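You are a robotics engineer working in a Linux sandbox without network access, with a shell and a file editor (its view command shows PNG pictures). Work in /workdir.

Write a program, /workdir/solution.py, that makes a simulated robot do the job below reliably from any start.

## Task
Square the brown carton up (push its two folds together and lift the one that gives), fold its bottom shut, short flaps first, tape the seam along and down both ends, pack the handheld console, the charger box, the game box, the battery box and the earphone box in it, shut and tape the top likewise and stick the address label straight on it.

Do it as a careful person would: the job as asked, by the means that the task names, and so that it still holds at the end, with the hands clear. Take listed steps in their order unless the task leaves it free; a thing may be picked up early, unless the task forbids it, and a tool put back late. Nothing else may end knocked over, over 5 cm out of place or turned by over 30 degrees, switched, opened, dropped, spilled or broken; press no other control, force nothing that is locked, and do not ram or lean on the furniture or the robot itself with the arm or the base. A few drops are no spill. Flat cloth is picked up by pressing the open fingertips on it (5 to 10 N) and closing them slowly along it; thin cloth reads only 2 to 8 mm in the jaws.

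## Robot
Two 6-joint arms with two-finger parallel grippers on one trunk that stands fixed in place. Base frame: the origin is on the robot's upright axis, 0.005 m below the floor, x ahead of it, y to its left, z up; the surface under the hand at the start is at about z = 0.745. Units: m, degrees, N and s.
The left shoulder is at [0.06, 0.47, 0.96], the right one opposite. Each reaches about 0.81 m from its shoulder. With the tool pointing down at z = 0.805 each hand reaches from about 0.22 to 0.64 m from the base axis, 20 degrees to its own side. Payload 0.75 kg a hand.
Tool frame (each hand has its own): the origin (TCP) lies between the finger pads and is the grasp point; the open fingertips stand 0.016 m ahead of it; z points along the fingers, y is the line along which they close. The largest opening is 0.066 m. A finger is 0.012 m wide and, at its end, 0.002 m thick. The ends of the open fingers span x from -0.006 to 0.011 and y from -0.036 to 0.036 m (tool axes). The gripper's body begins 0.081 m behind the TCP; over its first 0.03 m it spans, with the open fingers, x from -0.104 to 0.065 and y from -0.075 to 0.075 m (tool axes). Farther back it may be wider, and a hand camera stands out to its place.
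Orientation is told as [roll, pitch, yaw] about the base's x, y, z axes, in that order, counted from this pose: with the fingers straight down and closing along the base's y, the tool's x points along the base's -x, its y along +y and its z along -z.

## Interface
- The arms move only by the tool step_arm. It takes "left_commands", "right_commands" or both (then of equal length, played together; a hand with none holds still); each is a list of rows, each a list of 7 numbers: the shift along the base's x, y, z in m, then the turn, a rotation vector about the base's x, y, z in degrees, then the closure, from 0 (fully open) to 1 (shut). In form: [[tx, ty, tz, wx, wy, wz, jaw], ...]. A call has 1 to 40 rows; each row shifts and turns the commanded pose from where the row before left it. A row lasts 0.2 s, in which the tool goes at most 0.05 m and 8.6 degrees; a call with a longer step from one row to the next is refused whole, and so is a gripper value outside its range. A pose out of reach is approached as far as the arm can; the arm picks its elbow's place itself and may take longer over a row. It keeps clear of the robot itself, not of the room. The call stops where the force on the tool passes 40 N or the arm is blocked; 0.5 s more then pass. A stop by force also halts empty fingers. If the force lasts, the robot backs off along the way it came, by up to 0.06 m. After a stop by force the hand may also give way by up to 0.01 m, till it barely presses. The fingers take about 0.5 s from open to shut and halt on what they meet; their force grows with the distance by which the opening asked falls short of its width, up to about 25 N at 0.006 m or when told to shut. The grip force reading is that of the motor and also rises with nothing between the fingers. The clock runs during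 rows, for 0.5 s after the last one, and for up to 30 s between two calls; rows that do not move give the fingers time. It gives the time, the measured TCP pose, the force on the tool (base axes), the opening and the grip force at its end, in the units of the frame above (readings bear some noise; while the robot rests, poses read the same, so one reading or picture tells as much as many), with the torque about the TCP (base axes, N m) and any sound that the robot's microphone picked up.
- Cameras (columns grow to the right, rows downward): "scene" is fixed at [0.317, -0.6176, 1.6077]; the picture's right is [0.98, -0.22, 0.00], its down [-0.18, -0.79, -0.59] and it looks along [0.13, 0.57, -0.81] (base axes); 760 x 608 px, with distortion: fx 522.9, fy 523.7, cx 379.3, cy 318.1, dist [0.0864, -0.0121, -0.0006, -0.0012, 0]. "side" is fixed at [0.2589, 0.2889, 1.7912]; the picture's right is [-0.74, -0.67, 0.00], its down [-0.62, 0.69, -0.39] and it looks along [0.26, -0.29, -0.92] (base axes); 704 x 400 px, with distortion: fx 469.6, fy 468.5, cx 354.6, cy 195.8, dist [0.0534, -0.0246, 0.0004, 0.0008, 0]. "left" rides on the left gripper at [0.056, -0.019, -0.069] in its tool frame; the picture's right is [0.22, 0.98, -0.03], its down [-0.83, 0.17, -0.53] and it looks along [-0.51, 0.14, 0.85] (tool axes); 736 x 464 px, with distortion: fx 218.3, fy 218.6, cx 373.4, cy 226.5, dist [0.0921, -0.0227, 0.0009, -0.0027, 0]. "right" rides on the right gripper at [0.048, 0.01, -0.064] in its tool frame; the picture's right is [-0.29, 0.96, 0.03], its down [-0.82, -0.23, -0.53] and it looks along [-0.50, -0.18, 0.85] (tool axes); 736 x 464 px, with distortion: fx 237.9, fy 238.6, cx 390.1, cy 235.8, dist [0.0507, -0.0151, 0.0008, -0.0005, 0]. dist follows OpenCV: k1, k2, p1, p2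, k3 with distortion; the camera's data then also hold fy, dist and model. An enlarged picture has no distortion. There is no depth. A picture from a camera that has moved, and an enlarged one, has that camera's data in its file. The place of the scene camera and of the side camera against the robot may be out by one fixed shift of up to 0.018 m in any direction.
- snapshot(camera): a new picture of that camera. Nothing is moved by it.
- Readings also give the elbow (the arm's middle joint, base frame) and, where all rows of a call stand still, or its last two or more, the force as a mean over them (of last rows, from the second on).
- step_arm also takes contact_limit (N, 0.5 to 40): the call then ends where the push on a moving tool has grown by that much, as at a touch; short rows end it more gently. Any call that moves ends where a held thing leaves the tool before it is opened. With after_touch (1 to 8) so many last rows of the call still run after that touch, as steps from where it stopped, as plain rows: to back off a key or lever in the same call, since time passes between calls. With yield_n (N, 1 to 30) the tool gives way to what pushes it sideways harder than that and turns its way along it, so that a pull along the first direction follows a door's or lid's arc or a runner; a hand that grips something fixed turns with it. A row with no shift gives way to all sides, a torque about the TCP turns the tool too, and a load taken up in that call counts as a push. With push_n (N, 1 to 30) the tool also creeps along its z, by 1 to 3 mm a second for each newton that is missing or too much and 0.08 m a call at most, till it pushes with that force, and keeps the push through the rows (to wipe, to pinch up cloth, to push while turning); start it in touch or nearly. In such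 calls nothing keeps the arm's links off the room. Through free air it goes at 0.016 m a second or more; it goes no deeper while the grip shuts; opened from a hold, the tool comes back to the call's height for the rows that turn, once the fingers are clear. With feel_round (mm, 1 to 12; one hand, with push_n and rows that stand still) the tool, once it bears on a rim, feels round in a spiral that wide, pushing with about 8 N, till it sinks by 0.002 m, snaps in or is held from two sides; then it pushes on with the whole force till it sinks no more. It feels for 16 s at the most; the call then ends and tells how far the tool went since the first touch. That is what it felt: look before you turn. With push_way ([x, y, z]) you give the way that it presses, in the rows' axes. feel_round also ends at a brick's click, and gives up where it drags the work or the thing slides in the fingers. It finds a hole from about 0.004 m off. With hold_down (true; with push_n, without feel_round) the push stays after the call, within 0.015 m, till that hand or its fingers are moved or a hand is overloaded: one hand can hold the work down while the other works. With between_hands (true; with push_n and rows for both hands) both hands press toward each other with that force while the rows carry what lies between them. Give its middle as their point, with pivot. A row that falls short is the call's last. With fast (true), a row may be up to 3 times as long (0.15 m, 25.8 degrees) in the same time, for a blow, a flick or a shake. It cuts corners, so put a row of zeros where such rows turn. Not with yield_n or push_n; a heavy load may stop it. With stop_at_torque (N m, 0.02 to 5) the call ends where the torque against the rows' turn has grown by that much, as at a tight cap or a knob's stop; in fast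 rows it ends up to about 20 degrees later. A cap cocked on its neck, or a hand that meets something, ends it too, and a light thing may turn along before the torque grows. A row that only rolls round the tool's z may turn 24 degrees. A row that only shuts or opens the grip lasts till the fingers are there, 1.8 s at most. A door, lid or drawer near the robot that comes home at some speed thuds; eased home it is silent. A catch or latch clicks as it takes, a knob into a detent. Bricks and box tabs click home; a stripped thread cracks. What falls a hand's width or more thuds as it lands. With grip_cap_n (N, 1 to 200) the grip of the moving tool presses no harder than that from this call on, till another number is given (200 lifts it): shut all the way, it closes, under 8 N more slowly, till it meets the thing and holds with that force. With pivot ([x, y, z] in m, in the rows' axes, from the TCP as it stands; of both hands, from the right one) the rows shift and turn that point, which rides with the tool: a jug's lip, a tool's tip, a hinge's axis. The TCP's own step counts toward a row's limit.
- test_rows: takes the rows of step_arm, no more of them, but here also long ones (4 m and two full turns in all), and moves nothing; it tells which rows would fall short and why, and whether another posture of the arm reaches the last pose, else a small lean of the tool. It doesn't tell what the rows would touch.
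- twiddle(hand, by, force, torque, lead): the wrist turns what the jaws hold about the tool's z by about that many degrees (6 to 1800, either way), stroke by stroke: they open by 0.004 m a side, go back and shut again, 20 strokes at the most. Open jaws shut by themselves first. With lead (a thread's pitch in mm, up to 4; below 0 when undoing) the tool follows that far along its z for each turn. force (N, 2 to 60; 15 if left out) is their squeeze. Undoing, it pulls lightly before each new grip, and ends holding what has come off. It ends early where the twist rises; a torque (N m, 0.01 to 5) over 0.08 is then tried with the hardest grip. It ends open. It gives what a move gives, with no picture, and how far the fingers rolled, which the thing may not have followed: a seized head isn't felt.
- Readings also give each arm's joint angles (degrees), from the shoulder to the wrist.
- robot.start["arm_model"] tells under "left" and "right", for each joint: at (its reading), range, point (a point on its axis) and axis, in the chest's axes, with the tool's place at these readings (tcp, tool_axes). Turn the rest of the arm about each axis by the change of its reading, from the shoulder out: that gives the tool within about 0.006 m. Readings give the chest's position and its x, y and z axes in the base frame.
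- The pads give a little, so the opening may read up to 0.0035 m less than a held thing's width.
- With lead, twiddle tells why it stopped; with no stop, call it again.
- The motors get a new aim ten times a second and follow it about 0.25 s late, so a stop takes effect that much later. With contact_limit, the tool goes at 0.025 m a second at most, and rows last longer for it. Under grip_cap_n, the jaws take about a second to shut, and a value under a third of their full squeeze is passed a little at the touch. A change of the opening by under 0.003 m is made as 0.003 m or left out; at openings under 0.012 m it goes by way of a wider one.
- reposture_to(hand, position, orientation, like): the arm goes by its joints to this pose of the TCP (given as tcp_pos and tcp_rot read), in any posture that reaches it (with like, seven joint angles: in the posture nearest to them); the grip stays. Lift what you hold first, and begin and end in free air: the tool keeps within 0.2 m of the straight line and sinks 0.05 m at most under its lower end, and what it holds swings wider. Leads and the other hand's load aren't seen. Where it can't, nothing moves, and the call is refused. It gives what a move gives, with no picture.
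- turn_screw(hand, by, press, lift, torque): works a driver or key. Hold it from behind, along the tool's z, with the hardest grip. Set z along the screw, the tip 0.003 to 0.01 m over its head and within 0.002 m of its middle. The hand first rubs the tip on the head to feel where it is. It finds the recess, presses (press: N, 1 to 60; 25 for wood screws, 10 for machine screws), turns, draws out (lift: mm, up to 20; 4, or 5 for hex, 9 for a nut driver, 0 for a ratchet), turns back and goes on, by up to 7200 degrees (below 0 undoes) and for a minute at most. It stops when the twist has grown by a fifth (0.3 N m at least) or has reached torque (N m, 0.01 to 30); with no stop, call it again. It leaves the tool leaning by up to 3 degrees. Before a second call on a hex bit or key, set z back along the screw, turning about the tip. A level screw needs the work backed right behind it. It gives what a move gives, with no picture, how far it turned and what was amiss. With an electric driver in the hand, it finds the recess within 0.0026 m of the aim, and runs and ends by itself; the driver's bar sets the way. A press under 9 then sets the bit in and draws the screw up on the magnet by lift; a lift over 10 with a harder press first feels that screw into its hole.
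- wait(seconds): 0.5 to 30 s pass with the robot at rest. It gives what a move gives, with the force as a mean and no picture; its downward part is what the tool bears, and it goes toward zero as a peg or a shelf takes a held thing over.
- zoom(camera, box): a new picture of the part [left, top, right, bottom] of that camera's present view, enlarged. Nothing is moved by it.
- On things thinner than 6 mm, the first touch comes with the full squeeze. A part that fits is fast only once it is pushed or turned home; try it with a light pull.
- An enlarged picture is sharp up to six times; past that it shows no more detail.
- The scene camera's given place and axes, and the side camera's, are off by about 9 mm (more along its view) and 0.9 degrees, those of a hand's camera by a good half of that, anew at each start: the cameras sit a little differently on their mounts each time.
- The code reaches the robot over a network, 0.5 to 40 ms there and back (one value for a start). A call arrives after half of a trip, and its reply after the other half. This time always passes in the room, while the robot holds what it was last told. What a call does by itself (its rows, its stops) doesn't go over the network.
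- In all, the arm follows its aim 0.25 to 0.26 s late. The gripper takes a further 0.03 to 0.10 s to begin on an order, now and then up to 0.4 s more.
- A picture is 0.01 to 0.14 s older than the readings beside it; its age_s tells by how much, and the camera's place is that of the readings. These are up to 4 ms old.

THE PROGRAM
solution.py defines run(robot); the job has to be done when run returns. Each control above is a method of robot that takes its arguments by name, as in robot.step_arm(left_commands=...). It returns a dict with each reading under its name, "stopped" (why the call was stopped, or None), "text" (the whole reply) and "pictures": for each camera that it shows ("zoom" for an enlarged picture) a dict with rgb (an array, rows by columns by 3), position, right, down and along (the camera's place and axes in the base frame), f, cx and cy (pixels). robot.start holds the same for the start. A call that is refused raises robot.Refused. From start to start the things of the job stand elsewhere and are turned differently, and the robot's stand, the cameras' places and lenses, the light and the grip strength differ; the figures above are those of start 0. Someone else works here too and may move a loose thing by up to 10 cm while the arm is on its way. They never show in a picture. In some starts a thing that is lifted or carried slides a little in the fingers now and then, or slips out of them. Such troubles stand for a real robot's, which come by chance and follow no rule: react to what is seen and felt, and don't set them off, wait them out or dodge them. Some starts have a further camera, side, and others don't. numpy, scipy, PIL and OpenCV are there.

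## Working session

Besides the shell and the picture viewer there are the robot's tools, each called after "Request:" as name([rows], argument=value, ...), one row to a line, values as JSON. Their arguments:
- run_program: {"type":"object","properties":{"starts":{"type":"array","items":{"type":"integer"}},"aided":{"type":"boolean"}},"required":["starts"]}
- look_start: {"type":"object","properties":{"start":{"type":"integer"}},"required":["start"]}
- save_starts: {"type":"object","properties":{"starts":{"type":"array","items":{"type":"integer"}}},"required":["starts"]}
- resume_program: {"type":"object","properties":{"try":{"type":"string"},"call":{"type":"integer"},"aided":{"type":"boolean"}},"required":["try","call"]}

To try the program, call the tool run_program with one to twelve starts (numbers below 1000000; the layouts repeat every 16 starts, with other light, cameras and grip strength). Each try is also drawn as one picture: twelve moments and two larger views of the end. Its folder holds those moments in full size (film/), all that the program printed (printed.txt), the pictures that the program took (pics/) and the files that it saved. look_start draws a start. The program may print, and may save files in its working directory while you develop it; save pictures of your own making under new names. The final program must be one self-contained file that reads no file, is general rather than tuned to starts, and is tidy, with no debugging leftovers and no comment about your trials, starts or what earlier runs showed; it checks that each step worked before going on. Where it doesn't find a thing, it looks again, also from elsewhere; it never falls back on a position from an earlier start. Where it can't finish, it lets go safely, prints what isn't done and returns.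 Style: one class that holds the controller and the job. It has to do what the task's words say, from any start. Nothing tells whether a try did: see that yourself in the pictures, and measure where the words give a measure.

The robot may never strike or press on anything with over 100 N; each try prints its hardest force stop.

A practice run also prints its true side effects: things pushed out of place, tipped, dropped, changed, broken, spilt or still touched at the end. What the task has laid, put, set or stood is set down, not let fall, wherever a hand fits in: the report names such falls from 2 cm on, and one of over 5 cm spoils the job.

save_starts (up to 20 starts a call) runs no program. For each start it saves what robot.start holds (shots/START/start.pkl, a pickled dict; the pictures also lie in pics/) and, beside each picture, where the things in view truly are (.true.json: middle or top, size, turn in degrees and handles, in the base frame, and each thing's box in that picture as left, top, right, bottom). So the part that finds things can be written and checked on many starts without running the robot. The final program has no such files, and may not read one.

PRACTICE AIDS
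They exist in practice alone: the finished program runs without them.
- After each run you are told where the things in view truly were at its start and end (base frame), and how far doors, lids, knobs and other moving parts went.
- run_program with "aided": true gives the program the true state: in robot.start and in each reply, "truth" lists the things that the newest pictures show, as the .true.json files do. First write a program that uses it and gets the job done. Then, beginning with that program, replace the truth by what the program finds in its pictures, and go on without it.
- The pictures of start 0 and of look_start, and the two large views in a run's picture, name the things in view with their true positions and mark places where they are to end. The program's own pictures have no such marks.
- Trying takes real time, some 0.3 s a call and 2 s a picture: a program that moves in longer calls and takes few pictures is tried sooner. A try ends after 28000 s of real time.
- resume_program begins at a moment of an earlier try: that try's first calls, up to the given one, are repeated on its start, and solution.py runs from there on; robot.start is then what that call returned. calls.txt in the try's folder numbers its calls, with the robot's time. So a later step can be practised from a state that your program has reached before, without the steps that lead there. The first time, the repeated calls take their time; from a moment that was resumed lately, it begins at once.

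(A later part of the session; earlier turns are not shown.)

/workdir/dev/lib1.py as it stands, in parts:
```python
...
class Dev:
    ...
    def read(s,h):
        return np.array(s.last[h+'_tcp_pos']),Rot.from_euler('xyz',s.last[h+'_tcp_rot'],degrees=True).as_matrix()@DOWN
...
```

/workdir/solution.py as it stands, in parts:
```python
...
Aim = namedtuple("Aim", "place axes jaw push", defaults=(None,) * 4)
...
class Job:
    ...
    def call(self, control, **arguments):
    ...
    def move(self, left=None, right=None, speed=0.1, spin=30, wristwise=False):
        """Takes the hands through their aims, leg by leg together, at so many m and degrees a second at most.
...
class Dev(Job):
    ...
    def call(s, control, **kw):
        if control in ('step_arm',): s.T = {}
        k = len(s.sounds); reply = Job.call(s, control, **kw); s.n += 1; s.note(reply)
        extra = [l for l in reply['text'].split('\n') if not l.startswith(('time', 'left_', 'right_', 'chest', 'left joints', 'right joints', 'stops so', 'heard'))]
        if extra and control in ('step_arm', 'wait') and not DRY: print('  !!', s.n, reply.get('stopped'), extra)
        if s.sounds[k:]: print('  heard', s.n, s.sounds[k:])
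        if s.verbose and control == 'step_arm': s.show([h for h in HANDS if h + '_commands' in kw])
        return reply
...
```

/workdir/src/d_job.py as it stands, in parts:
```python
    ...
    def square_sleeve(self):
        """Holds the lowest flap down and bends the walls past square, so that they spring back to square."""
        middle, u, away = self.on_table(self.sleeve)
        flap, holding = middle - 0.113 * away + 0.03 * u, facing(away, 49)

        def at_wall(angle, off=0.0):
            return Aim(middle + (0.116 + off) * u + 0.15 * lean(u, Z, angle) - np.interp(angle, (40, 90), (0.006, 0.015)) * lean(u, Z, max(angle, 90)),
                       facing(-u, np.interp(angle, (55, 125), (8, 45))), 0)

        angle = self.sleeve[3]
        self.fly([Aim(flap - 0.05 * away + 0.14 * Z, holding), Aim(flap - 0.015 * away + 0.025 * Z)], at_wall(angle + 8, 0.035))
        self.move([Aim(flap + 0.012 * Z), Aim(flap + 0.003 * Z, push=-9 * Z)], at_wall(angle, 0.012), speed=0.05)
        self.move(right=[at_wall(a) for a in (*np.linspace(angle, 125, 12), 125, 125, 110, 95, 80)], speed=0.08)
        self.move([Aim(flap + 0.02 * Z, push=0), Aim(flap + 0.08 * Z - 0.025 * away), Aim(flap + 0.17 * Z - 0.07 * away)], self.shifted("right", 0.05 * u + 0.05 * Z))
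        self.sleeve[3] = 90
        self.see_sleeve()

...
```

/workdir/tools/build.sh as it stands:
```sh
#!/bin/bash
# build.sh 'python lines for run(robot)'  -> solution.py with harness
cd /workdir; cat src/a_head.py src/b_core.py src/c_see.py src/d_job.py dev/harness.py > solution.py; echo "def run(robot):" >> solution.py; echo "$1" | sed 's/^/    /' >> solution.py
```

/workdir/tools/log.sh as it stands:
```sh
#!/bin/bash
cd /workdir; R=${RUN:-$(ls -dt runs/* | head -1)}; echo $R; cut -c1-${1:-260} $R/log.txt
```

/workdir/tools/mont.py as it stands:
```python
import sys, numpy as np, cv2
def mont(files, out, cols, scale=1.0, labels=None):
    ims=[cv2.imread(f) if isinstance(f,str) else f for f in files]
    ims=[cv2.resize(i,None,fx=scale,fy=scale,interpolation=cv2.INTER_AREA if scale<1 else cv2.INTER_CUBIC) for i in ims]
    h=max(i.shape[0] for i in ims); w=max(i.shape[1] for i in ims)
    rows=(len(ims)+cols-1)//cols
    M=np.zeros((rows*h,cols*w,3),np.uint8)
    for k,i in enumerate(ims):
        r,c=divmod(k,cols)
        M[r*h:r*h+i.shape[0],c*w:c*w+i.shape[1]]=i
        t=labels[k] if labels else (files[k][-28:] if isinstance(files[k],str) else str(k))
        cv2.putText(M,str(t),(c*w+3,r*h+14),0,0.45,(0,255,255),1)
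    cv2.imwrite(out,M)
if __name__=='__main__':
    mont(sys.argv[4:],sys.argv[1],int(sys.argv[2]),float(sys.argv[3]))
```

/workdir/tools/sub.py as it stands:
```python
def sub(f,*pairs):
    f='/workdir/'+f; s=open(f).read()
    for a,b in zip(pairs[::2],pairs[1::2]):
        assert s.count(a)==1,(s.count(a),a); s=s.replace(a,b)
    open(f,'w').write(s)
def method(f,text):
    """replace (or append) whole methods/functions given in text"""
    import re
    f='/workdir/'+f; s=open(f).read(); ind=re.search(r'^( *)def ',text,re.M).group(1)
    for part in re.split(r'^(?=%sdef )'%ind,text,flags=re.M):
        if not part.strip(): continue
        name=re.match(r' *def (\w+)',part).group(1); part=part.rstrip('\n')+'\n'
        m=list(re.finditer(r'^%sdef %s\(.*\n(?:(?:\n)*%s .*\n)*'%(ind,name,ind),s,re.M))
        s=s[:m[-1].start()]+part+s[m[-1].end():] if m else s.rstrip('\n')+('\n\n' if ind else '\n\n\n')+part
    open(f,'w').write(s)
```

Request:
resume_program(try="043_start9", call=57, aided=true)

```text
start 9: the program ran to its end; ended at 136 s after 32 calls; force stops 0; side effects: pk carton back bottom is still touched; picture: runs/045_start9/film.png
truly, at the start (base frame, m): brown carton middle [0.445, 0.083, 0.742], turned -89.0 degrees; handheld console middle [0.365, 0.463, 0.758], turned -125.0 degrees; brown carton inside top [0.4, 0.082, 0.819], turned -89.0 degrees; charger box middle [0.446, 0.345, 0.766], turned 147.0 degrees; game box middle [0.476, 0.452, 0.758], turned -5.0 degrees; battery box middle [0.55, 0.344, 0.759], turned -125.0 degrees; earphone box middle [0.582, 0.459, 0.762], turned -120.0 degrees; address label middle [0.39, -0.376, 0.823], turned -91.0 degrees; brown carton back bottom flap middle [0.359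, -0.069, 0.751], turned to 0.0 degrees (shut 90.0, open 0.0); brown carton right bottom flap middle [0.363, -0.104, 0.744], turned to -0.0 degrees (shut 90.0, open 0.0); brown carton back wall middle [0.448, -0.067, 0.751], turned to 178.0 degrees (shut 90.0, open 0.0); brown carton front bottom flap middle [0.356, 0.081, 0.742], turned to 0.0 degrees (shut 90.0, open 0.0); brown carton right wall middle [0.448, -0.102, 0.744], turned to 2.0 degrees (shut 90.0, open 0.0); brown carton left bottom flap middle [0.359, 0.116, 0.748], turned to 0.0 degrees (shut 90.0, open 0.0); brown carton left wall middle [0.444, 0.118, 0.748], turned to 2.0 degrees (shut 90.0, open 0.0); brown carton back top flap middle [0.536, -0.065, 0.751], turned to 0.0 degrees (shut 90.0, open 0.0)
truly, at the end (base frame, m): brown carton middle [0.468, 0.07, 0.742], turned -89.0 degrees; handheld console middle [0.365, 0.463, 0.758], turned -125.0 degrees; brown carton inside top [0.423, 0.07, 0.819], turned -89.0 degrees; charger box middle [0.446, 0.345, 0.766], turned 147.0 degrees; game box middle [0.476, 0.452, 0.758], turned -5.0 degrees; battery box middle [0.55, 0.344, 0.759], turned -125.0 degrees; earphone box middle [0.582, 0.459, 0.762], turned -120.0 degrees; address label middle [0.39, -0.376, 0.823], turned -91.0 degrees; brown carton back bottom flap middle [0.38, -0.008, 0.874], turned to 0.6 degrees (shut 90.0, open 0.0); brown carton back wall middle [0.469, -0.007, 0.874], turned to 121.1 degrees (shut 90.0, open 0.0); brown carton right bottom flap middle [0.384, -0.081, 0.807], turned to -0.0 degrees (shut 90.0, open 0.0); brown carton front bottom flap middle [0.379, 0.069, 0.742], turned to 0.1 degrees (shut 90.0, open 0.0); brown carton left bottom flap middle [0.382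, 0.142, 0.809], turned to 0.0 degrees (shut 90.0, open 0.0); brown carton right wall middle [0.469, -0.08, 0.807], turned to 58.9 degrees (shut 90.0, open 0.0); brown carton left wall middle [0.467, 0.143, 0.809], turned to 58.9 degrees (shut 90.0, open 0.0); brown carton back top flap middle [0.557, -0.006, 0.874], turned to 0.0 degrees (shut 90.0, open 0.0)
truly, parts that move: brown carton back bottom flap turns from 90 (shut) to 0 (open) degrees: 0 at the start, 0 to 0.6 on the way, 0.6 at the end; brown carton right bottom flap turns from 90 (shut) to 0 (open) degrees: -0 at the start, -0 to -0 on the way, -0 at the end; brown carton back wall turns from 90 (shut) to 0 (open) degrees: 178 at the start, 96.6 to 178 on the way, 121.1 at the end; brown carton front bottom flap turns from 90 (shut) to 0 (open) degrees: 0 at the start, 0 to 0.1 on the way, 0.1 at the end; brown carton right wall turns from 90 (shut) to 0 (open) degrees: 2 at the start, 2 to 83.4 on the way, 58.9 at the end; brown carton left bottom flap turns from 90 (shut) to 0 (open) degrees: 0 at the start, 0 to 0 on the way, 0 at the end; brown carton left wall turns from 90 (shut) to 0 (open) degrees: 2 at the start, 2 to 83.4 on the way, 58.9 at the end; brown carton back top flap turns from 90 (shut) to 0 (open) degrees: 0 at the start, 0 to 0 on the way, 0 at the end
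```

```bash
cd /workdir && tools/log.sh
```

```text
runs/045_start9
== open call 57 t 71 cpu 0
  sleeve [  0.445   0.123 -89.      2.   ] -> [  0.447   0.121 -89.      2.   ]
  sleeve [  0.468   0.065 -90.     32.   ] -> [  0.468   0.067 -90.     33.8  ]
== square call 77 t 106 cpu 1
   78 l [340, 39, 772] err [0, 2, 7] F [1, -1, -1] w 66 q3 95 r [469, -197, 835] err [1, -1, 1] F [2, 1, -1] w 66 q3 85 backW=146 rightW=33 C[468, 67, 742] -90/0
   79 l [357, 31, 752] err [2, -6, 9] F [2, -3, 12] w 66 q3 93 r [467, -186, 817] err [-1, 0, -1] F [1, 0, -1] w 66 q3 85 backW=146 rightW=33 C[468, 67, 742] -90/0
   80 r [468, -76, 874] err [0, -1, -1] F [-1, -1, -2] w 66 q3 69 backW=101 rightW=78 C[468, 69, 742] -89/0
   81 l [285, 34, 908] err [0, -3, -2] F [-1, 0, -1] w 66 q3 96 r [467, -126, 924] err [-1, -1, 0] F [1, 0, 0] w 66 q3 75 backW=120 rightW=59 C[468, 69, 742] -89/0
   82 l [333, 227, 1047] err [1, -3, 0] F [3, -2, 2] w 66 q3 90 r [340, -160, 1058] err [-1, -2, -2] F [1, 0, 0] w 66 q3 84 backW=120 leftW=59 rightW=59 C[468, 69, 742] -89/0
  sleeve [  0.468   0.067 -90.     90.   ] -> [  0.468   0.069 -89.     59.7  ]
== stand call 86 t 128 cpu 1
   87 l [312, 4, 873] err [3, 0, -1] F [1, 0, 0] w 53 q3 116 backW=120 leftW=59 rightW=59 C[468, 69, 742] -89/0
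   88 l [366, 5, 875] err [-3, 0, 1] F [0, 0, -1] w 53 q3 112 backW=120 leftW=59 rightW=59 C[468, 69, 742] -89/0
   89 l [366, 5, 875] err [-3, 0, 1] F [0, -1, -2] w 2 q3 112 backW=121 leftW=58 rightW=58 C[468, 70, 742] -89/0
  File "solution.py", line 547, in stand_up
  File "solution.py", line 342, in move
  File "solution.py", line 288, in play
RuntimeError: the left hand cannot get to [ 0.49 -0.01  0.99]

   89 l [366, 5, 875] err [-3, 0, 1] F [0, -1, -2] w 2 q3 112 r [340, -160, 1058] err [-2, -2, -2] F [1, 0, -2] w 66 q3 84 backW=121 leftW=58 rightW=58 C[468, 70, 742] -89/0
```

```bash
cd /workdir && grep -E "^cmd|backW" runs/020_start9/log.txt | cut -c1-110; ls runs/045_start9/film | head -20; python3 tools/mont.py tmp/m.png 3 0.55 $(ls runs/045_start9/film/* | sed -n '7,12p')
```

```text
 backB=0 backW=140 frontB=0 leftB=0 rightB=0 rightT=0 rightW=39 ([0.451, 0.013, 0.742], -89.0, 0)
cmd 90 wall 87.1 [0.449, 0.02, 0.742] -86.0 0 [-7.1, -6.8, 7.2]
cmd 75 wall 73.0 [0.449, 0.02, 0.742] -86.0 0 [8.4, 2.2, 5.8]
cmd 60 wall 59.4 [0.449, 0.02, 0.742] -86.0 0 [9.1, 1.9, 4.3]
cmd 110 wall 107.1 [0.449, 0.02, 0.742] -86.0 0 [-9.0, -10.3, -0.4]
cmd 95 wall 94.1 [0.449, 0.02, 0.742] -86.0 0 [9.8, 7.9, -0.4]
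cmd 80 wall 94.0 [0.449, 0.02, 0.742] -86.0 0 [8.6, 7.1, -0.8]
cmd 65 wall 94.0 [0.449, 0.02, 0.742] -86.0 0 [8.3, 6.3, -2.4]
cmd 130 wall 127.0 [0.449, 0.02, 0.742] -86.0 0 [-10.9, -12.5, 0.3]
cmd 115 wall 113.2 [0.449, 0.02, 0.742] -86.0 0 [10.8, 10.7, 0.5]
cmd 100 wall 97.5 [0.449, 0.02, 0.742] -86.0 0 [9.6, 8.1, -0.9]
cmd 85 wall 95.1 [0.449, 0.02, 0.742] -86.0 0 [9.1, 8.3, -1.0]
cmd 70 wall 95.1 [0.449, 0.02, 0.742] -86.0 0 [8.9, 6.6, -1.1]
cmd 150 wall 135.0 [0.455, 0.036, 0.742] -83.0 0 [-9.6, -20.6, 16.5]
cmd 135 wall 131.2 [0.455, 0.036, 0.742] -83.0 0 [12.8, 12.9, 0.6]
cmd 120 wall 114.3 [0.455, 0.036, 0.742] -83.0 0 [12.1, 11.3, -0.3]
cmd 105 wall 97.7 [0.455, 0.036, 0.742] -83.0 0 [10.6, 8.7, -1.4]
cmd 90 wall 84.0 [0.455, 0.036, 0.742] -83.0 0 [10.7, 7.7, -0.2]
cmd 165 wall 135.0 [0.465, 0.065, 0.742] -78.0 0 [-9.6, -21.7, 28.9]
cmd 150 wall 135.0 [0.465, 0.066, 0.744] -78.0 2 [12.1, 11.8, 2.9]
cmd 135 wall 120.5 [0.466, 0.066, 0.742] -78.0 0 [12.5, 11.9, -0.6]
cmd 120 wall 102.5 [0.466, 0.066, 0.742] -78.0 0 [10.5, 11.1, -1.1]
cmd 105 wall 89.3 [0.466, 0.066, 0.742] -78.0 0 [10.2, 9.1, -0.4]
 backB=1 backW=91 frontB=0 leftB=0 leftW=88 rightB=0 rightT=0 rightW=88 ([0.466, 0.066, 0.742], -78.0, 0)
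 backB=1 backW=91 frontB=0 leftB=0 leftW=88 rightB=0 rightT=0 rightW=88 ([0.466, 0.066, 0.742], -78.0, 0)
00_0s.png
01_11s.png
02_17s.png
03_28s.png
04_42s.png
05_68s.png
06_74s.png
07_87s.png
08_102s.png
09_120s.png
10_128s.png
11_136s.png
```

View /workdir/tmp/m.png

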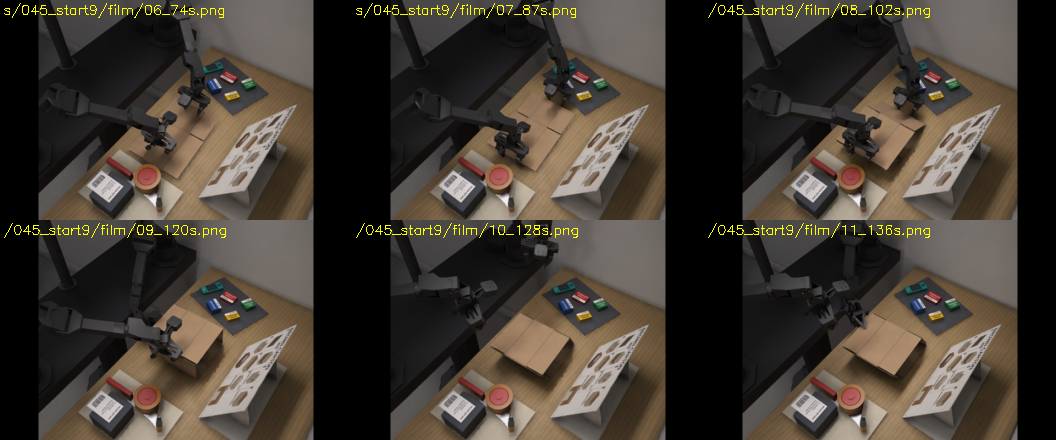

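```bash
cd /workdir && python3 - <<'E'
exec(open('/workdir/tools/sub.py').read())
sub('src/d_job.py','Aim(flap + 0.012 * Z), Aim(flap + 0.003 * Z, push=-9 * Z)]','Aim(flap + 0.016 * Z), Aim(flap + 0.01 * Z, push=-10 * Z)]',
'Aim(flap - 0.015 * away + 0.025 * Z)]','Aim(flap - 0.012 * away + 0.03 * Z)]',
'''        self.move(right=[at_wall(a) for a in (*np.linspace(angle, 125, 12), 125, 125, 110, 95, 80)], speed=0.08)
''','''        for start, end in ((angle, 112), (112, 93), (93, 75)):
            self.move(right=[at_wall(a) for a in np.linspace(start, end, 2 + int(abs(end - start) / 8))], speed=0.08)
            self.call("wait", seconds=2.5)
''')
E
tools/build.sh "s=Aided(robot,'045_start9/square'); drive(s,chain(s),'square','long1',('square','stand','short1','slide1','long1'))"; sed -i 's/((angle, 112), (112, 93), (93, 75))/((angle, 92), (92,60),(60,112),(112,70),(70,93), (93, 75))/' solution.py
```

```text
(no output)
```

Request:
resume_program(try="045_start9", call=77, aided=true)

```text
start 9: the program ran to its end; ended at 160 s after 21 calls; force stops 0; side effects: none; picture: runs/046_start9/film.png
truly, at the start (base frame, m): brown carton middle [0.445, 0.083, 0.742], turned -89.0 degrees; handheld console middle [0.365, 0.463, 0.758], turned -125.0 degrees; brown carton inside top [0.4, 0.082, 0.819], turned -89.0 degrees; charger box middle [0.446, 0.345, 0.766], turned 147.0 degrees; game box middle [0.476, 0.452, 0.758], turned -5.0 degrees; battery box middle [0.55, 0.344, 0.759], turned -125.0 degrees; earphone box middle [0.582, 0.459, 0.762], turned -120.0 degrees; address label middle [0.39, -0.376, 0.823], turned -91.0 degrees; brown carton back bottom flap middle [0.359, -0.069, 0.751], turned to 0.0 degrees (shut 90.0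, open 0.0); brown carton right bottom flap middle [0.363, -0.104, 0.744], turned to -0.0 degrees (shut 90.0, open 0.0); brown carton back wall middle [0.448, -0.067, 0.751], turned to 178.0 degrees (shut 90.0, open 0.0); brown carton front bottom flap middle [0.356, 0.081, 0.742], turned to 0.0 degrees (shut 90.0, open 0.0); brown carton right wall middle [0.448, -0.102, 0.744], turned to 2.0 degrees (shut 90.0, open 0.0); brown carton left bottom flap middle [0.359, 0.116, 0.748], turned to 0.0 degrees (shut 90.0, open 0.0); brown carton left wall middle [0.444, 0.118, 0.748], turned to 2.0 degrees (shut 90.0, open 0.0); brown carton back top flap middle [0.536, -0.065, 0.751], turned to 0.0 degrees (shut 90.0, open 0.0)
truly, at the end (base frame, m): brown carton middle [0.467, 0.071, 0.742], turned -89.0 degrees; handheld console middle [0.365, 0.463, 0.758], turned -125.0 degrees; brown carton inside top [0.423, 0.07, 0.819], turned -89.0 degrees; charger box middle [0.446, 0.345, 0.766], turned 147.0 degrees; game box middle [0.476, 0.452, 0.758], turned -5.0 degrees; battery box middle [0.55, 0.344, 0.759], turned -125.0 degrees; earphone box middle [0.582, 0.459, 0.762], turned -120.0 degrees; address label middle [0.39, -0.376, 0.823], turned -91.0 degrees; brown carton back bottom flap middle [0.38, -0.013, 0.871], turned to 0.0 degrees (shut 90.0, open 0.0); brown carton right bottom flap middle [0.385, -0.083, 0.805], turned to -0.0 degrees (shut 90.0, open 0.0); brown carton front bottom flap middle [0.378, 0.07, 0.742], turned to -0.0 degrees (shut 90.0, open 0.0); brown carton left bottom flap middle [0.381, 0.14, 0.807], turned to 0.0 degrees (shut 90.0, open 0.0); brown carton back wall middle [0.469, -0.011, 0.871], turned to 123.5 degrees (shut 90.0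, open 0.0); brown carton right wall middle [0.47, -0.082, 0.805], turned to 56.5 degrees (shut 90.0, open 0.0); brown carton left wall middle [0.466, 0.141, 0.807], turned to 56.5 degrees (shut 90.0, open 0.0); brown carton back top flap middle [0.557, -0.01, 0.871], turned to 0.0 degrees (shut 90.0, open 0.0)
truly, parts that move: brown carton back bottom flap turns from 90 (shut) to 0 (open) degrees: 0 at the start, 0 to 0 on the way, 0 at the end; brown carton right bottom flap turns from 90 (shut) to 0 (open) degrees: -0 at the start, -0 to -0 on the way, -0 at the end; brown carton back wall turns from 90 (shut) to 0 (open) degrees: 178 at the start, 69.6 to 178 on the way, 123.5 at the end; brown carton front bottom flap turns from 90 (shut) to 0 (open) degrees: 0 at the start, 0 to 0.1 on the way, -0 at the end; brown carton right wall turns from 90 (shut) to 0 (open) degrees: 2 at the start, 2 to 110.4 on the way, 56.5 at the end; brown carton left bottom flap turns from 90 (shut) to 0 (open) degrees: 0 at the start, 0 to 0 on the way, 0 at the end; brown carton left wall turns from 90 (shut) to 0 (open) degrees: 2 at the start, 2 to 83.4 on the way, 56.5 at the end; brown carton back top flap turns from 90 (shut) to 0 (open) degrees: 0 at the start, 0 to 0 on the way, 0 at the end
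```

```bash
cd /workdir && tools/log.sh
```

```text
runs/046_start9
== square call 77 t 106 cpu 0
   78 l [343, 39, 777] err [0, 2, 7] F [1, -2, -1] w 66 q3 95 r [469, -198, 834] err [1, -2, 1] F [1, 0, 0] w 66 q3 85 backW=146 rightW=33 C[468, 67, 742] -90/0
   79 l [355, 34, 751] err [0, -3, 1] F [1, -1, 7] w 66 q3 93 r [467, -185, 817] err [-1, 0, 0] F [0, 0, 0] w 66 q3 85 backW=146 rightW=33 C[468, 67, 742] -90/0
   80 r [469, -48, 875] err [1, -4, 1] F [2, -1, -1] w 66 q3 68 backW=91 rightW=89 C[467, 71, 742] -89/0
   82 r [469, -124, 860] err [1, 0, 0] F [-2, -1, -1] w 66 q3 72 backW=120 rightW=59 C[467, 71, 742] -89/0
   84 r [471, -1, 867] err [3, -3, 2] F [1, 1, 0] w 66 q3 67 backW=69 rightW=110 C[467, 71, 742] -89/0
   86 r [467, -101, 868] err [-1, -1, -2] F [-1, -1, -2] w 66 q3 71 backW=111 rightW=68 C[467, 71, 742] -89/0
   88 r [469, -44, 876] err [1, -2, 1] F [1, 0, 0] w 66 q3 68 backW=89 rightW=90 C[467, 71, 742] -89/0
   90 r [466, -89, 871] err [-2, -1, -1] F [-4, -3, -3] w 66 q3 70 backW=106 rightW=73 C[467, 71, 742] -89/0
   92 l [285, 35, 907] err [0, -2, -3] F [1, -1, 0] w 66 q3 96 r [466, -139, 921] err [-2, -1, -1] F [0, 0, 0] w 66 q3 75 backW=123 rightW=56 C[467, 71, 742] -89/0
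   93 l [332, 229, 1048] err [0, -1, 0] F [2, -1, 1] w 66 q3 90 r [341, -158, 1059] err [-1, 0, -1] F [-1, 0, -1] w 66 q3 84 backW=123 leftW=56 rightW=56 C[467, 71, 742] -89/0
  sleeve [  0.468   0.067 -90.     90.   ] -> [  0.467   0.071 -89.     56.5  ]
== stand call 97 t 155 cpu 1
  !! 98 None ["left hand out of reach, approached as far as the arm can: row 20 (row 20: the arm would meet the robot's body; short by 0.004 m and 0.0 degrees)"]
   98 l [309, -2, 874] err [1, -1, 4] F [0, 0, -1] w 53 q3 114 backW=123 leftW=56 rightW=56 C[467, 71, 742] -89/0
  File "solution.py", line 546, in stand_up
  File "solution.py", line 347, in fly
  File "solution.py", line 342, in move
  File "solution.py", line 307, in play
RuntimeError: the arms were stopped: left hand out of reach, approached as far as the arm can: row 20 (row 20: the arm would meet the robot's body; short by 0.004 m and 0.0 degrees)

   98 l [309, -2, 874] err [0, 0, 0] F [-2, 5, 1] w 53 q3 114 r [341, -158, 1059] err [-1, 0, -1] F [0, 1, -1] w 66 q3 84 backW=123 leftW=56 rightW=56 C[467, 71, 742] -89/0
```

```bash
cd /workdir && for r in 021 022 025 029; do grep -oE "(left|right)W=[0-9]+" runs/${r}_start9/log.txt | cut -d= -f2 | uniq | tr '\n' ' '; echo; done; grep -E "W=" runs/019_start9/log.txt | cut -c1-100 | head -5; sed -n '36,66p' runs/020_start9/calls.txt | awk '{printf "%s %s %s; ",$1,$2,$4}'
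```

```text
51 62 35 55 
88 87 86 
87 86 85 86 87 
87 88 89 90 89 
 backW=140 frontB=0 leftB=0 leftT=0 leftW=39 rightB=0 rightW=39 ([0.451, 0.013, 0.742], -89.0, 0)
 backB=0 backT=0 backW=149 frontB=0 frontT=0 leftB=0 leftT=0 leftW=30 ([0.448, 0.019, 0.742], -88.0,
 backB=0 backT=0 backW=149 frontB=0 frontT=0 leftB=0 leftT=0 leftW=30 ([0.448, 0.019, 0.742], -88.0,
36 53.4 step_arm; 37 54.3 step_arm; 38 54.4 zoom; 39 55.5 step_arm; 40 56.7 step_arm; 41 59.2 step_arm; 42 59.3 zoom; 43 60.4 step_arm; 44 61.6 step_arm; 45 62.7 step_arm; 46 65.9 step_arm; 47 65.9 zoom; 48 67.1 step_arm; 49 68.4 step_arm; 50 69.6 step_arm; 51 70.7 step_arm; 52 74.5 step_arm; 53 74.5 zoom; 54 75.7 step_arm; 55 76.8 step_arm; 56 78.0 step_arm; 57 79.1 step_arm; 58 82.7 step_arm; 59 82.7 zoom; 60 83.9 step_arm; 61 85.0 step_arm; 62 86.2 step_arm; 63 87.3 step_arm; 64 88.5 step_arm; 65 99.1 wait; 
```

```bash
cd /workdir && python3 - <<'E'
exec(open('/workdir/tools/sub.py').read())
sub('src/d_job.py','''        for start, end in ((angle, 112), (112, 93), (93, 75)):
            self.move(right=[at_wall(a) for a in np.linspace(start, end, 2 + int(abs(end - start) / 8))], speed=0.08)
            self.call("wait", seconds=2.5)
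''','''        self.move(right=[at_wall(a) for a in np.linspace(angle, 139, 14)], speed=0.08)
        self.call("wait", seconds=5)
        self.move(right=[at_wall(a) for a in np.linspace(130, 70, 7)])
''','push=-10 * Z','push=-13 * Z')
E
tools/build.sh "s=Aided(robot,'045_start9/square'); drive(s,chain(s),'square','long1',('square','stand','short1','slide1','long1'))"
```

```text
(no output)
```

Request:
resume_program(try="045_start9", call=77, aided=true)

```text
start 9: the program ran to its end; ended at 171 s after 27 calls; force stops 1, the hardest at 40 N; side effects: pk carton is still touched; pk carton back bottom is still touched; pk carton left bottom is still touched; picture: runs/047_start9/film.png
truly, at the start (base frame, m): brown carton middle [0.445, 0.083, 0.742], turned -89.0 degrees; handheld console middle [0.365, 0.463, 0.758], turned -125.0 degrees; brown carton inside top [0.4, 0.082, 0.819], turned -89.0 degrees; charger box middle [0.446, 0.345, 0.766], turned 147.0 degrees; game box middle [0.476, 0.452, 0.758], turned -5.0 degrees; battery box middle [0.55, 0.344, 0.759], turned -125.0 degrees; earphone box middle [0.582, 0.459, 0.762], turned -120.0 degrees; address label middle [0.39, -0.376, 0.823], turned -91.0 degrees; brown carton back bottom flap middle [0.359, -0.069, 0.751], turned to 0.0 degrees (shut 90.0, open 0.0); brown carton right bottom flap middle [0.363, -0.104, 0.744], turned to -0.0 degrees (shut 90.0, open 0.0); brown carton back wall middle [0.448, -0.067, 0.751], turned to 178.0 degrees (shut 90.0, open 0.0); brown carton front bottom flap middle [0.356, 0.081, 0.742], turned to 0.0 degrees (shut 90.0, open 0.0); brown carton right wall middle [0.448, -0.102, 0.744], turned to 2.0 degrees (shut 90.0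, open 0.0); brown carton left bottom flap middle [0.359, 0.116, 0.748], turned to 0.0 degrees (shut 90.0, open 0.0); brown carton left wall middle [0.444, 0.118, 0.748], turned to 2.0 degrees (shut 90.0, open 0.0); brown carton back top flap middle [0.536, -0.065, 0.751], turned to 0.0 degrees (shut 90.0, open 0.0)
truly, at the end (base frame, m): brown carton middle [0.434, 0.029, 0.989], turned -40.0 degrees; handheld console middle [0.365, 0.463, 0.758], turned -125.0 degrees; brown carton inside top [0.47, 0.104, 0.957], turned -40.0 degrees; charger box middle [0.446, 0.345, 0.766], turned 147.0 degrees; game box middle [0.476, 0.452, 0.758], turned -5.0 degrees; battery box middle [0.55, 0.344, 0.759], turned -125.0 degrees; earphone box middle [0.582, 0.459, 0.762], turned -120.0 degrees; address label middle [0.39, -0.376, 0.823], turned -91.0 degrees; brown carton left bottom flap middle [0.465, 0.122, 1.019], turned to 35.3 degrees (shut 90.0, open 0.0); brown carton front bottom flap middle [0.5, 0.055, 1.04], turned to -23.7 degrees (shut 90.0, open 0.0); brown carton back bottom flap middle [0.565, 0.101, 0.898], turned to 4.5 degrees (shut 90.0, open 0.0); brown carton left wall middle [0.394, 0.108, 0.983], turned to 50.6 degrees (shut 90.0, open 0.0); brown carton front top flap middle [0.366, -0.009, 0.947], turned to 1.1 degrees (shut 90.0, open 0.0); brown carton right wall middle [0.536, -0.014, 0.861], turned to 50.6 degrees (shut 90.0, open 0.0); brown carton back wall middle [0.496, 0.065, 0.854], turned to 129.4 degrees (shut 90.0, open 0.0); brown carton right bottom flap middle [0.602, 0.022, 0.901], turned to -0.6 degrees (shut 90.0, open 0.0)
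truly, parts that move: brown carton back bottom flap turns from 90 (shut) to 0 (open) degrees: 0 at the start, -6.5 to 4.5 on the way, 4.5 at the end; brown carton right bottom flap turns from 90 (shut) to 0 (open) degrees: -0 at the start, -1.1 to 6 on the way, -0.6 at the end; brown carton back wall turns from 90 (shut) to 0 (open) degrees: 178 at the start, 45 to 178 on the way, 129.4 at the end; brown carton front bottom flap turns from 90 (shut) to 0 (open) degrees: 0 at the start, -23.7 to 0.1 on the way, -23.7 at the end; brown carton right wall turns from 90 (shut) to 0 (open) degrees: 2 at the start, 2 to 135 on the way, 50.6 at the end; brown carton left bottom flap turns from 90 (shut) to 0 (open) degrees: 0 at the start, 0 to 35.3 on the way, 35.3 at the end; brown carton left wall turns from 90 (shut) to 0 (open) degrees: 2 at the start, 2 to 89.6 on the way, 50.6 at the end; brown carton back top flap turns from 90 (shut) to 0 (open) degrees: 0 at the start, 0 to 0.4 on the way, 0.4 at the end
```

```bash
cd /workdir && tools/log.sh
```

```text
runs/047_start9
== square call 77 t 106 cpu 0
   78 l [342, 38, 777] err [-1, 1, 7] F [1, -3, -1] w 66 q3 95 r [470, -197, 835] err [2, -1, 1] F [0, 0, -1] w 66 q3 85 backW=146 rightW=33 C[468, 67, 742] -90/0
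   79 l [355, 36, 751] err [0, -1, 1] F [1, -2, 10] w 66 q3 93 r [466, -186, 817] err [-2, 0, -1] F [0, 1, -1] w 66 q3 85 backW=146 rightW=33 C[468, 67, 742] -90/0
   80 r [470, 51, 838] err [2, -2, 9] F [-1, -4, 5] w 66 q3 60 backW=45 rightB=-1 rightW=135 C[468, 75, 742] -88/0
   82 r [466, -102, 868] err [-2, -2, -1] F [0, 0, -1] w 66 q3 71 backW=90 rightB=-1 rightW=89 C[468, 76, 742] -88/0
   83 l [287, 36, 908] err [2, -1, -2] F [0, -2, 0] w 66 q3 96 r [465, -151, 919] err [-3, -1, 0] F [0, 1, -1] w 66 q3 76 backW=90 rightB=-1 rightW=89 C[468, 76, 742] -88/0
   84 l [331, 228, 1046] err [0, -3, -1] F [0, 0, -1] w 66 q3 90 r [340, -159, 1057] err [-1, -1, -3] F [0, 0, 0] w 66 q3 84 backW=90 leftW=89 rightB=-1 rightW=89 C[468, 76, 742] -88/0
  sleeve [  0.468   0.067 -90.     90.   ] -> [  0.468   0.076 -88.     89.6  ]
== stand call 88 t 135 cpu 1
   89 l [309, 83, 896] err [1, -2, 1] F [0, 0, -2] w 53 q3 134 backW=90 leftW=89 rightB=-1 rightW=89 C[468, 76, 742] -88/0
   90 l [366, 89, 894] err [-1, 3, -1] F [1, 0, -1] w 53 q3 130 backW=90 leftW=89 rightB=-1 rightW=89 C[468, 76, 742] -88/0
   91 l [367, 87, 895] err [-1, 1, 0] F [0, -2, 2] w 3 q3 130 backB=2 backW=91 leftW=88 rightB=-1 rightW=88 C[469, 76, 742] -88/0
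   92 l [511, 73, 989] err [0, 4, -1] F [4, -3, 1] w 2 q3 45 backB=-2 backW=96 leftW=83 rightB=-1 rightW=83 C[362, 72, 886] -90/89
   93 l [512, 72, 966] err [2, 3, 6] F [0, 1, 4] w 2 q3 51 backB=-1 backW=97 leftW=82 rightB=-1 rightW=82 C[363, 72, 867] -90/90
   94 l [510, 72, 966] err [0, 3, 6] F [-4, 3, -1] w 52 q3 51 backB=-1 backW=97 leftW=82 rightB=-1 rightW=82 C[363, 72, 867] -90/90
   95 l [509, 111, 1009] err [-1, 2, -1] F [6, -3, 3] w 52 q3 52 backB=-1 backW=97 leftW=82 rightB=-1 rightW=82 C[363, 72, 867] -90/90
   96 l [325, 217, 1057] err [-5, 2, -1] F [0, -1, 0] w 66 q3 93 r [339, -146, 1071] err [0, -1, 0] F [1, 0, -2] w 66 q3 88 backB=-1 backW=97 leftW=82 rightB=-1 rightW=82 C[363, 72, 867] -90/90
  carton [  0.425   0.055 -90.      0.      0.      0.      0.      0.   ] -> [  0.439   0.063 -89.427  -7.484   0.     -1.1    -1.      0.   ] backB=-1 backW=97 leftW=82 rightB=-1 rightW=82 C[363, 72, 867] -90/90
== short1 call 100 t 155 cpu 1
   101 l [440, 209, 959] err [3, 1, -2] F [1, 1, -1] w 66 q3 109 r [440, -83, 959] err [-1, -1, -2] F [0, -1, 0] w 66 q3 97 backB=-1 leftW=82 rightB=-1 rightW=82 C[363, 72, 867] -90/90
   102 l [437, 159, 969] err [-1, -1, 0] F [1, 1, -2] w 66 q3 105 r [439, -32, 971] err [-1, 2, 2] F [1, 0, -1] w 66 q3 89 backB=-2 backW=116 frontB=-1 leftB=4 leftW=63 rightB=6 rightW=63 C[356, 56, 865] -43/78
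   103 l [459, 174, 1002] err [1, -3, 4] F [2, -1, 1] w 2 q3 92 r [459, -50, 999] err [-1, 0, 1] F [1, 1, 0] w 0 q3 69 backB=-6 backW=108 frontB=-1 frontT=1 leftB=10 leftW=71 rightB=5 rightW=71 C[419, 7, 976] -29/113
  !! 104 stopped in row 14 (left hand): the force on the tool passed its limit at 40 N (the readings are from after the stop); the commanded pose is now the measured one ['stopped in row 14 (left hand): the force on the tool passed its limit at 40 N (the readi
   104 l [492, 149, 945] err [34, 3, 78] F [4, 3, -1] w 6 q3 94 r [477, -1, 967] err [18, 19, 101] F [7, 3, 4] w 0 q3 64 backB=4 backW=129 frontB=-23 frontT=1 leftB=35 leftW=50 rightW=50 C[434, 29, 989] -40/134
  File "solution.py", line 573, in fold_short_flaps
  File "solution.py", line 353, in together
  File "solution.py", line 342, in move
  File "solution.py", line 307, in play
RuntimeError: the arms were stopped: stopped in row 14 (left hand): the force on the tool passed its limit at 40 N (the readings are from after the stop); the commanded pose is now the measured one

   104 l [492, 149, 945] err [0, 0, 0] F [5, 3, -1] w 6 q3 92 r [477, -1, 967] err [0, 0, 0] F [7, 2, 4] w 0 q3 63 backB=4 backW=129 frontB=-23 frontT=1 leftB=35 leftW=50 rightW=50 C[434, 29, 989] -40/134
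```

```bash
cd /workdir && python3 tools/mont.py tmp/m.png 3 0.7 $(ls runs/047_start9/film/* | sed -n '10,12p'); grep -E "W=" runs/025_start9/log.txt | cut -c1-140 | head -9
```

```text
 backB=-1 backW=93 frontB=0 leftB=0 leftW=87 rightB=0 rightW=87 ([0.329, 0.05, 0.867], -92.0, 90)
20 backB=-1 backW=93 frontB=0 leftB=16 leftW=86 rightB=15 rightT=0 rightW=86 ([0.332, 0.053, 0.867], -89.0, 90)
-10 backB=-1 backW=94 frontB=0 leftB=3 leftW=86 rightB=3 rightT=0 rightW=86 ([0.332, 0.055, 0.867], -89.0, 90)
45 backB=-1 backW=94 frontB=0 leftB=39 leftW=85 rightB=43 rightT=0 rightW=85 ([0.333, 0.056, 0.867], -88.0, 90)
0 backB=-1 backW=94 frontB=0 leftB=17 leftW=85 rightB=18 rightT=0 rightW=85 ([0.331, 0.055, 0.867], -89.0, 90)
70 backB=-2 backW=93 frontB=-1 leftB=68 leftW=86 rightB=71 rightT=0 rightW=86 ([0.334, 0.056, 0.867], -88.0, 90)
10 backB=-1 backW=93 frontB=-1 leftB=32 leftW=86 rightB=34 rightT=0 rightW=86 ([0.332, 0.056, 0.867], -88.0, 90)
95 backB=-1 backW=92 frontB=-1 leftB=89 leftW=87 rightB=101 rightT=0 rightW=87 ([0.333, 0.06, 0.867], -88.0, 90)
20 backB=-1 backW=92 frontB=-1 leftB=45 leftW=87 rightB=51 rightT=0 rightW=87 ([0.332, 0.06, 0.867], -88.0, 90)
```

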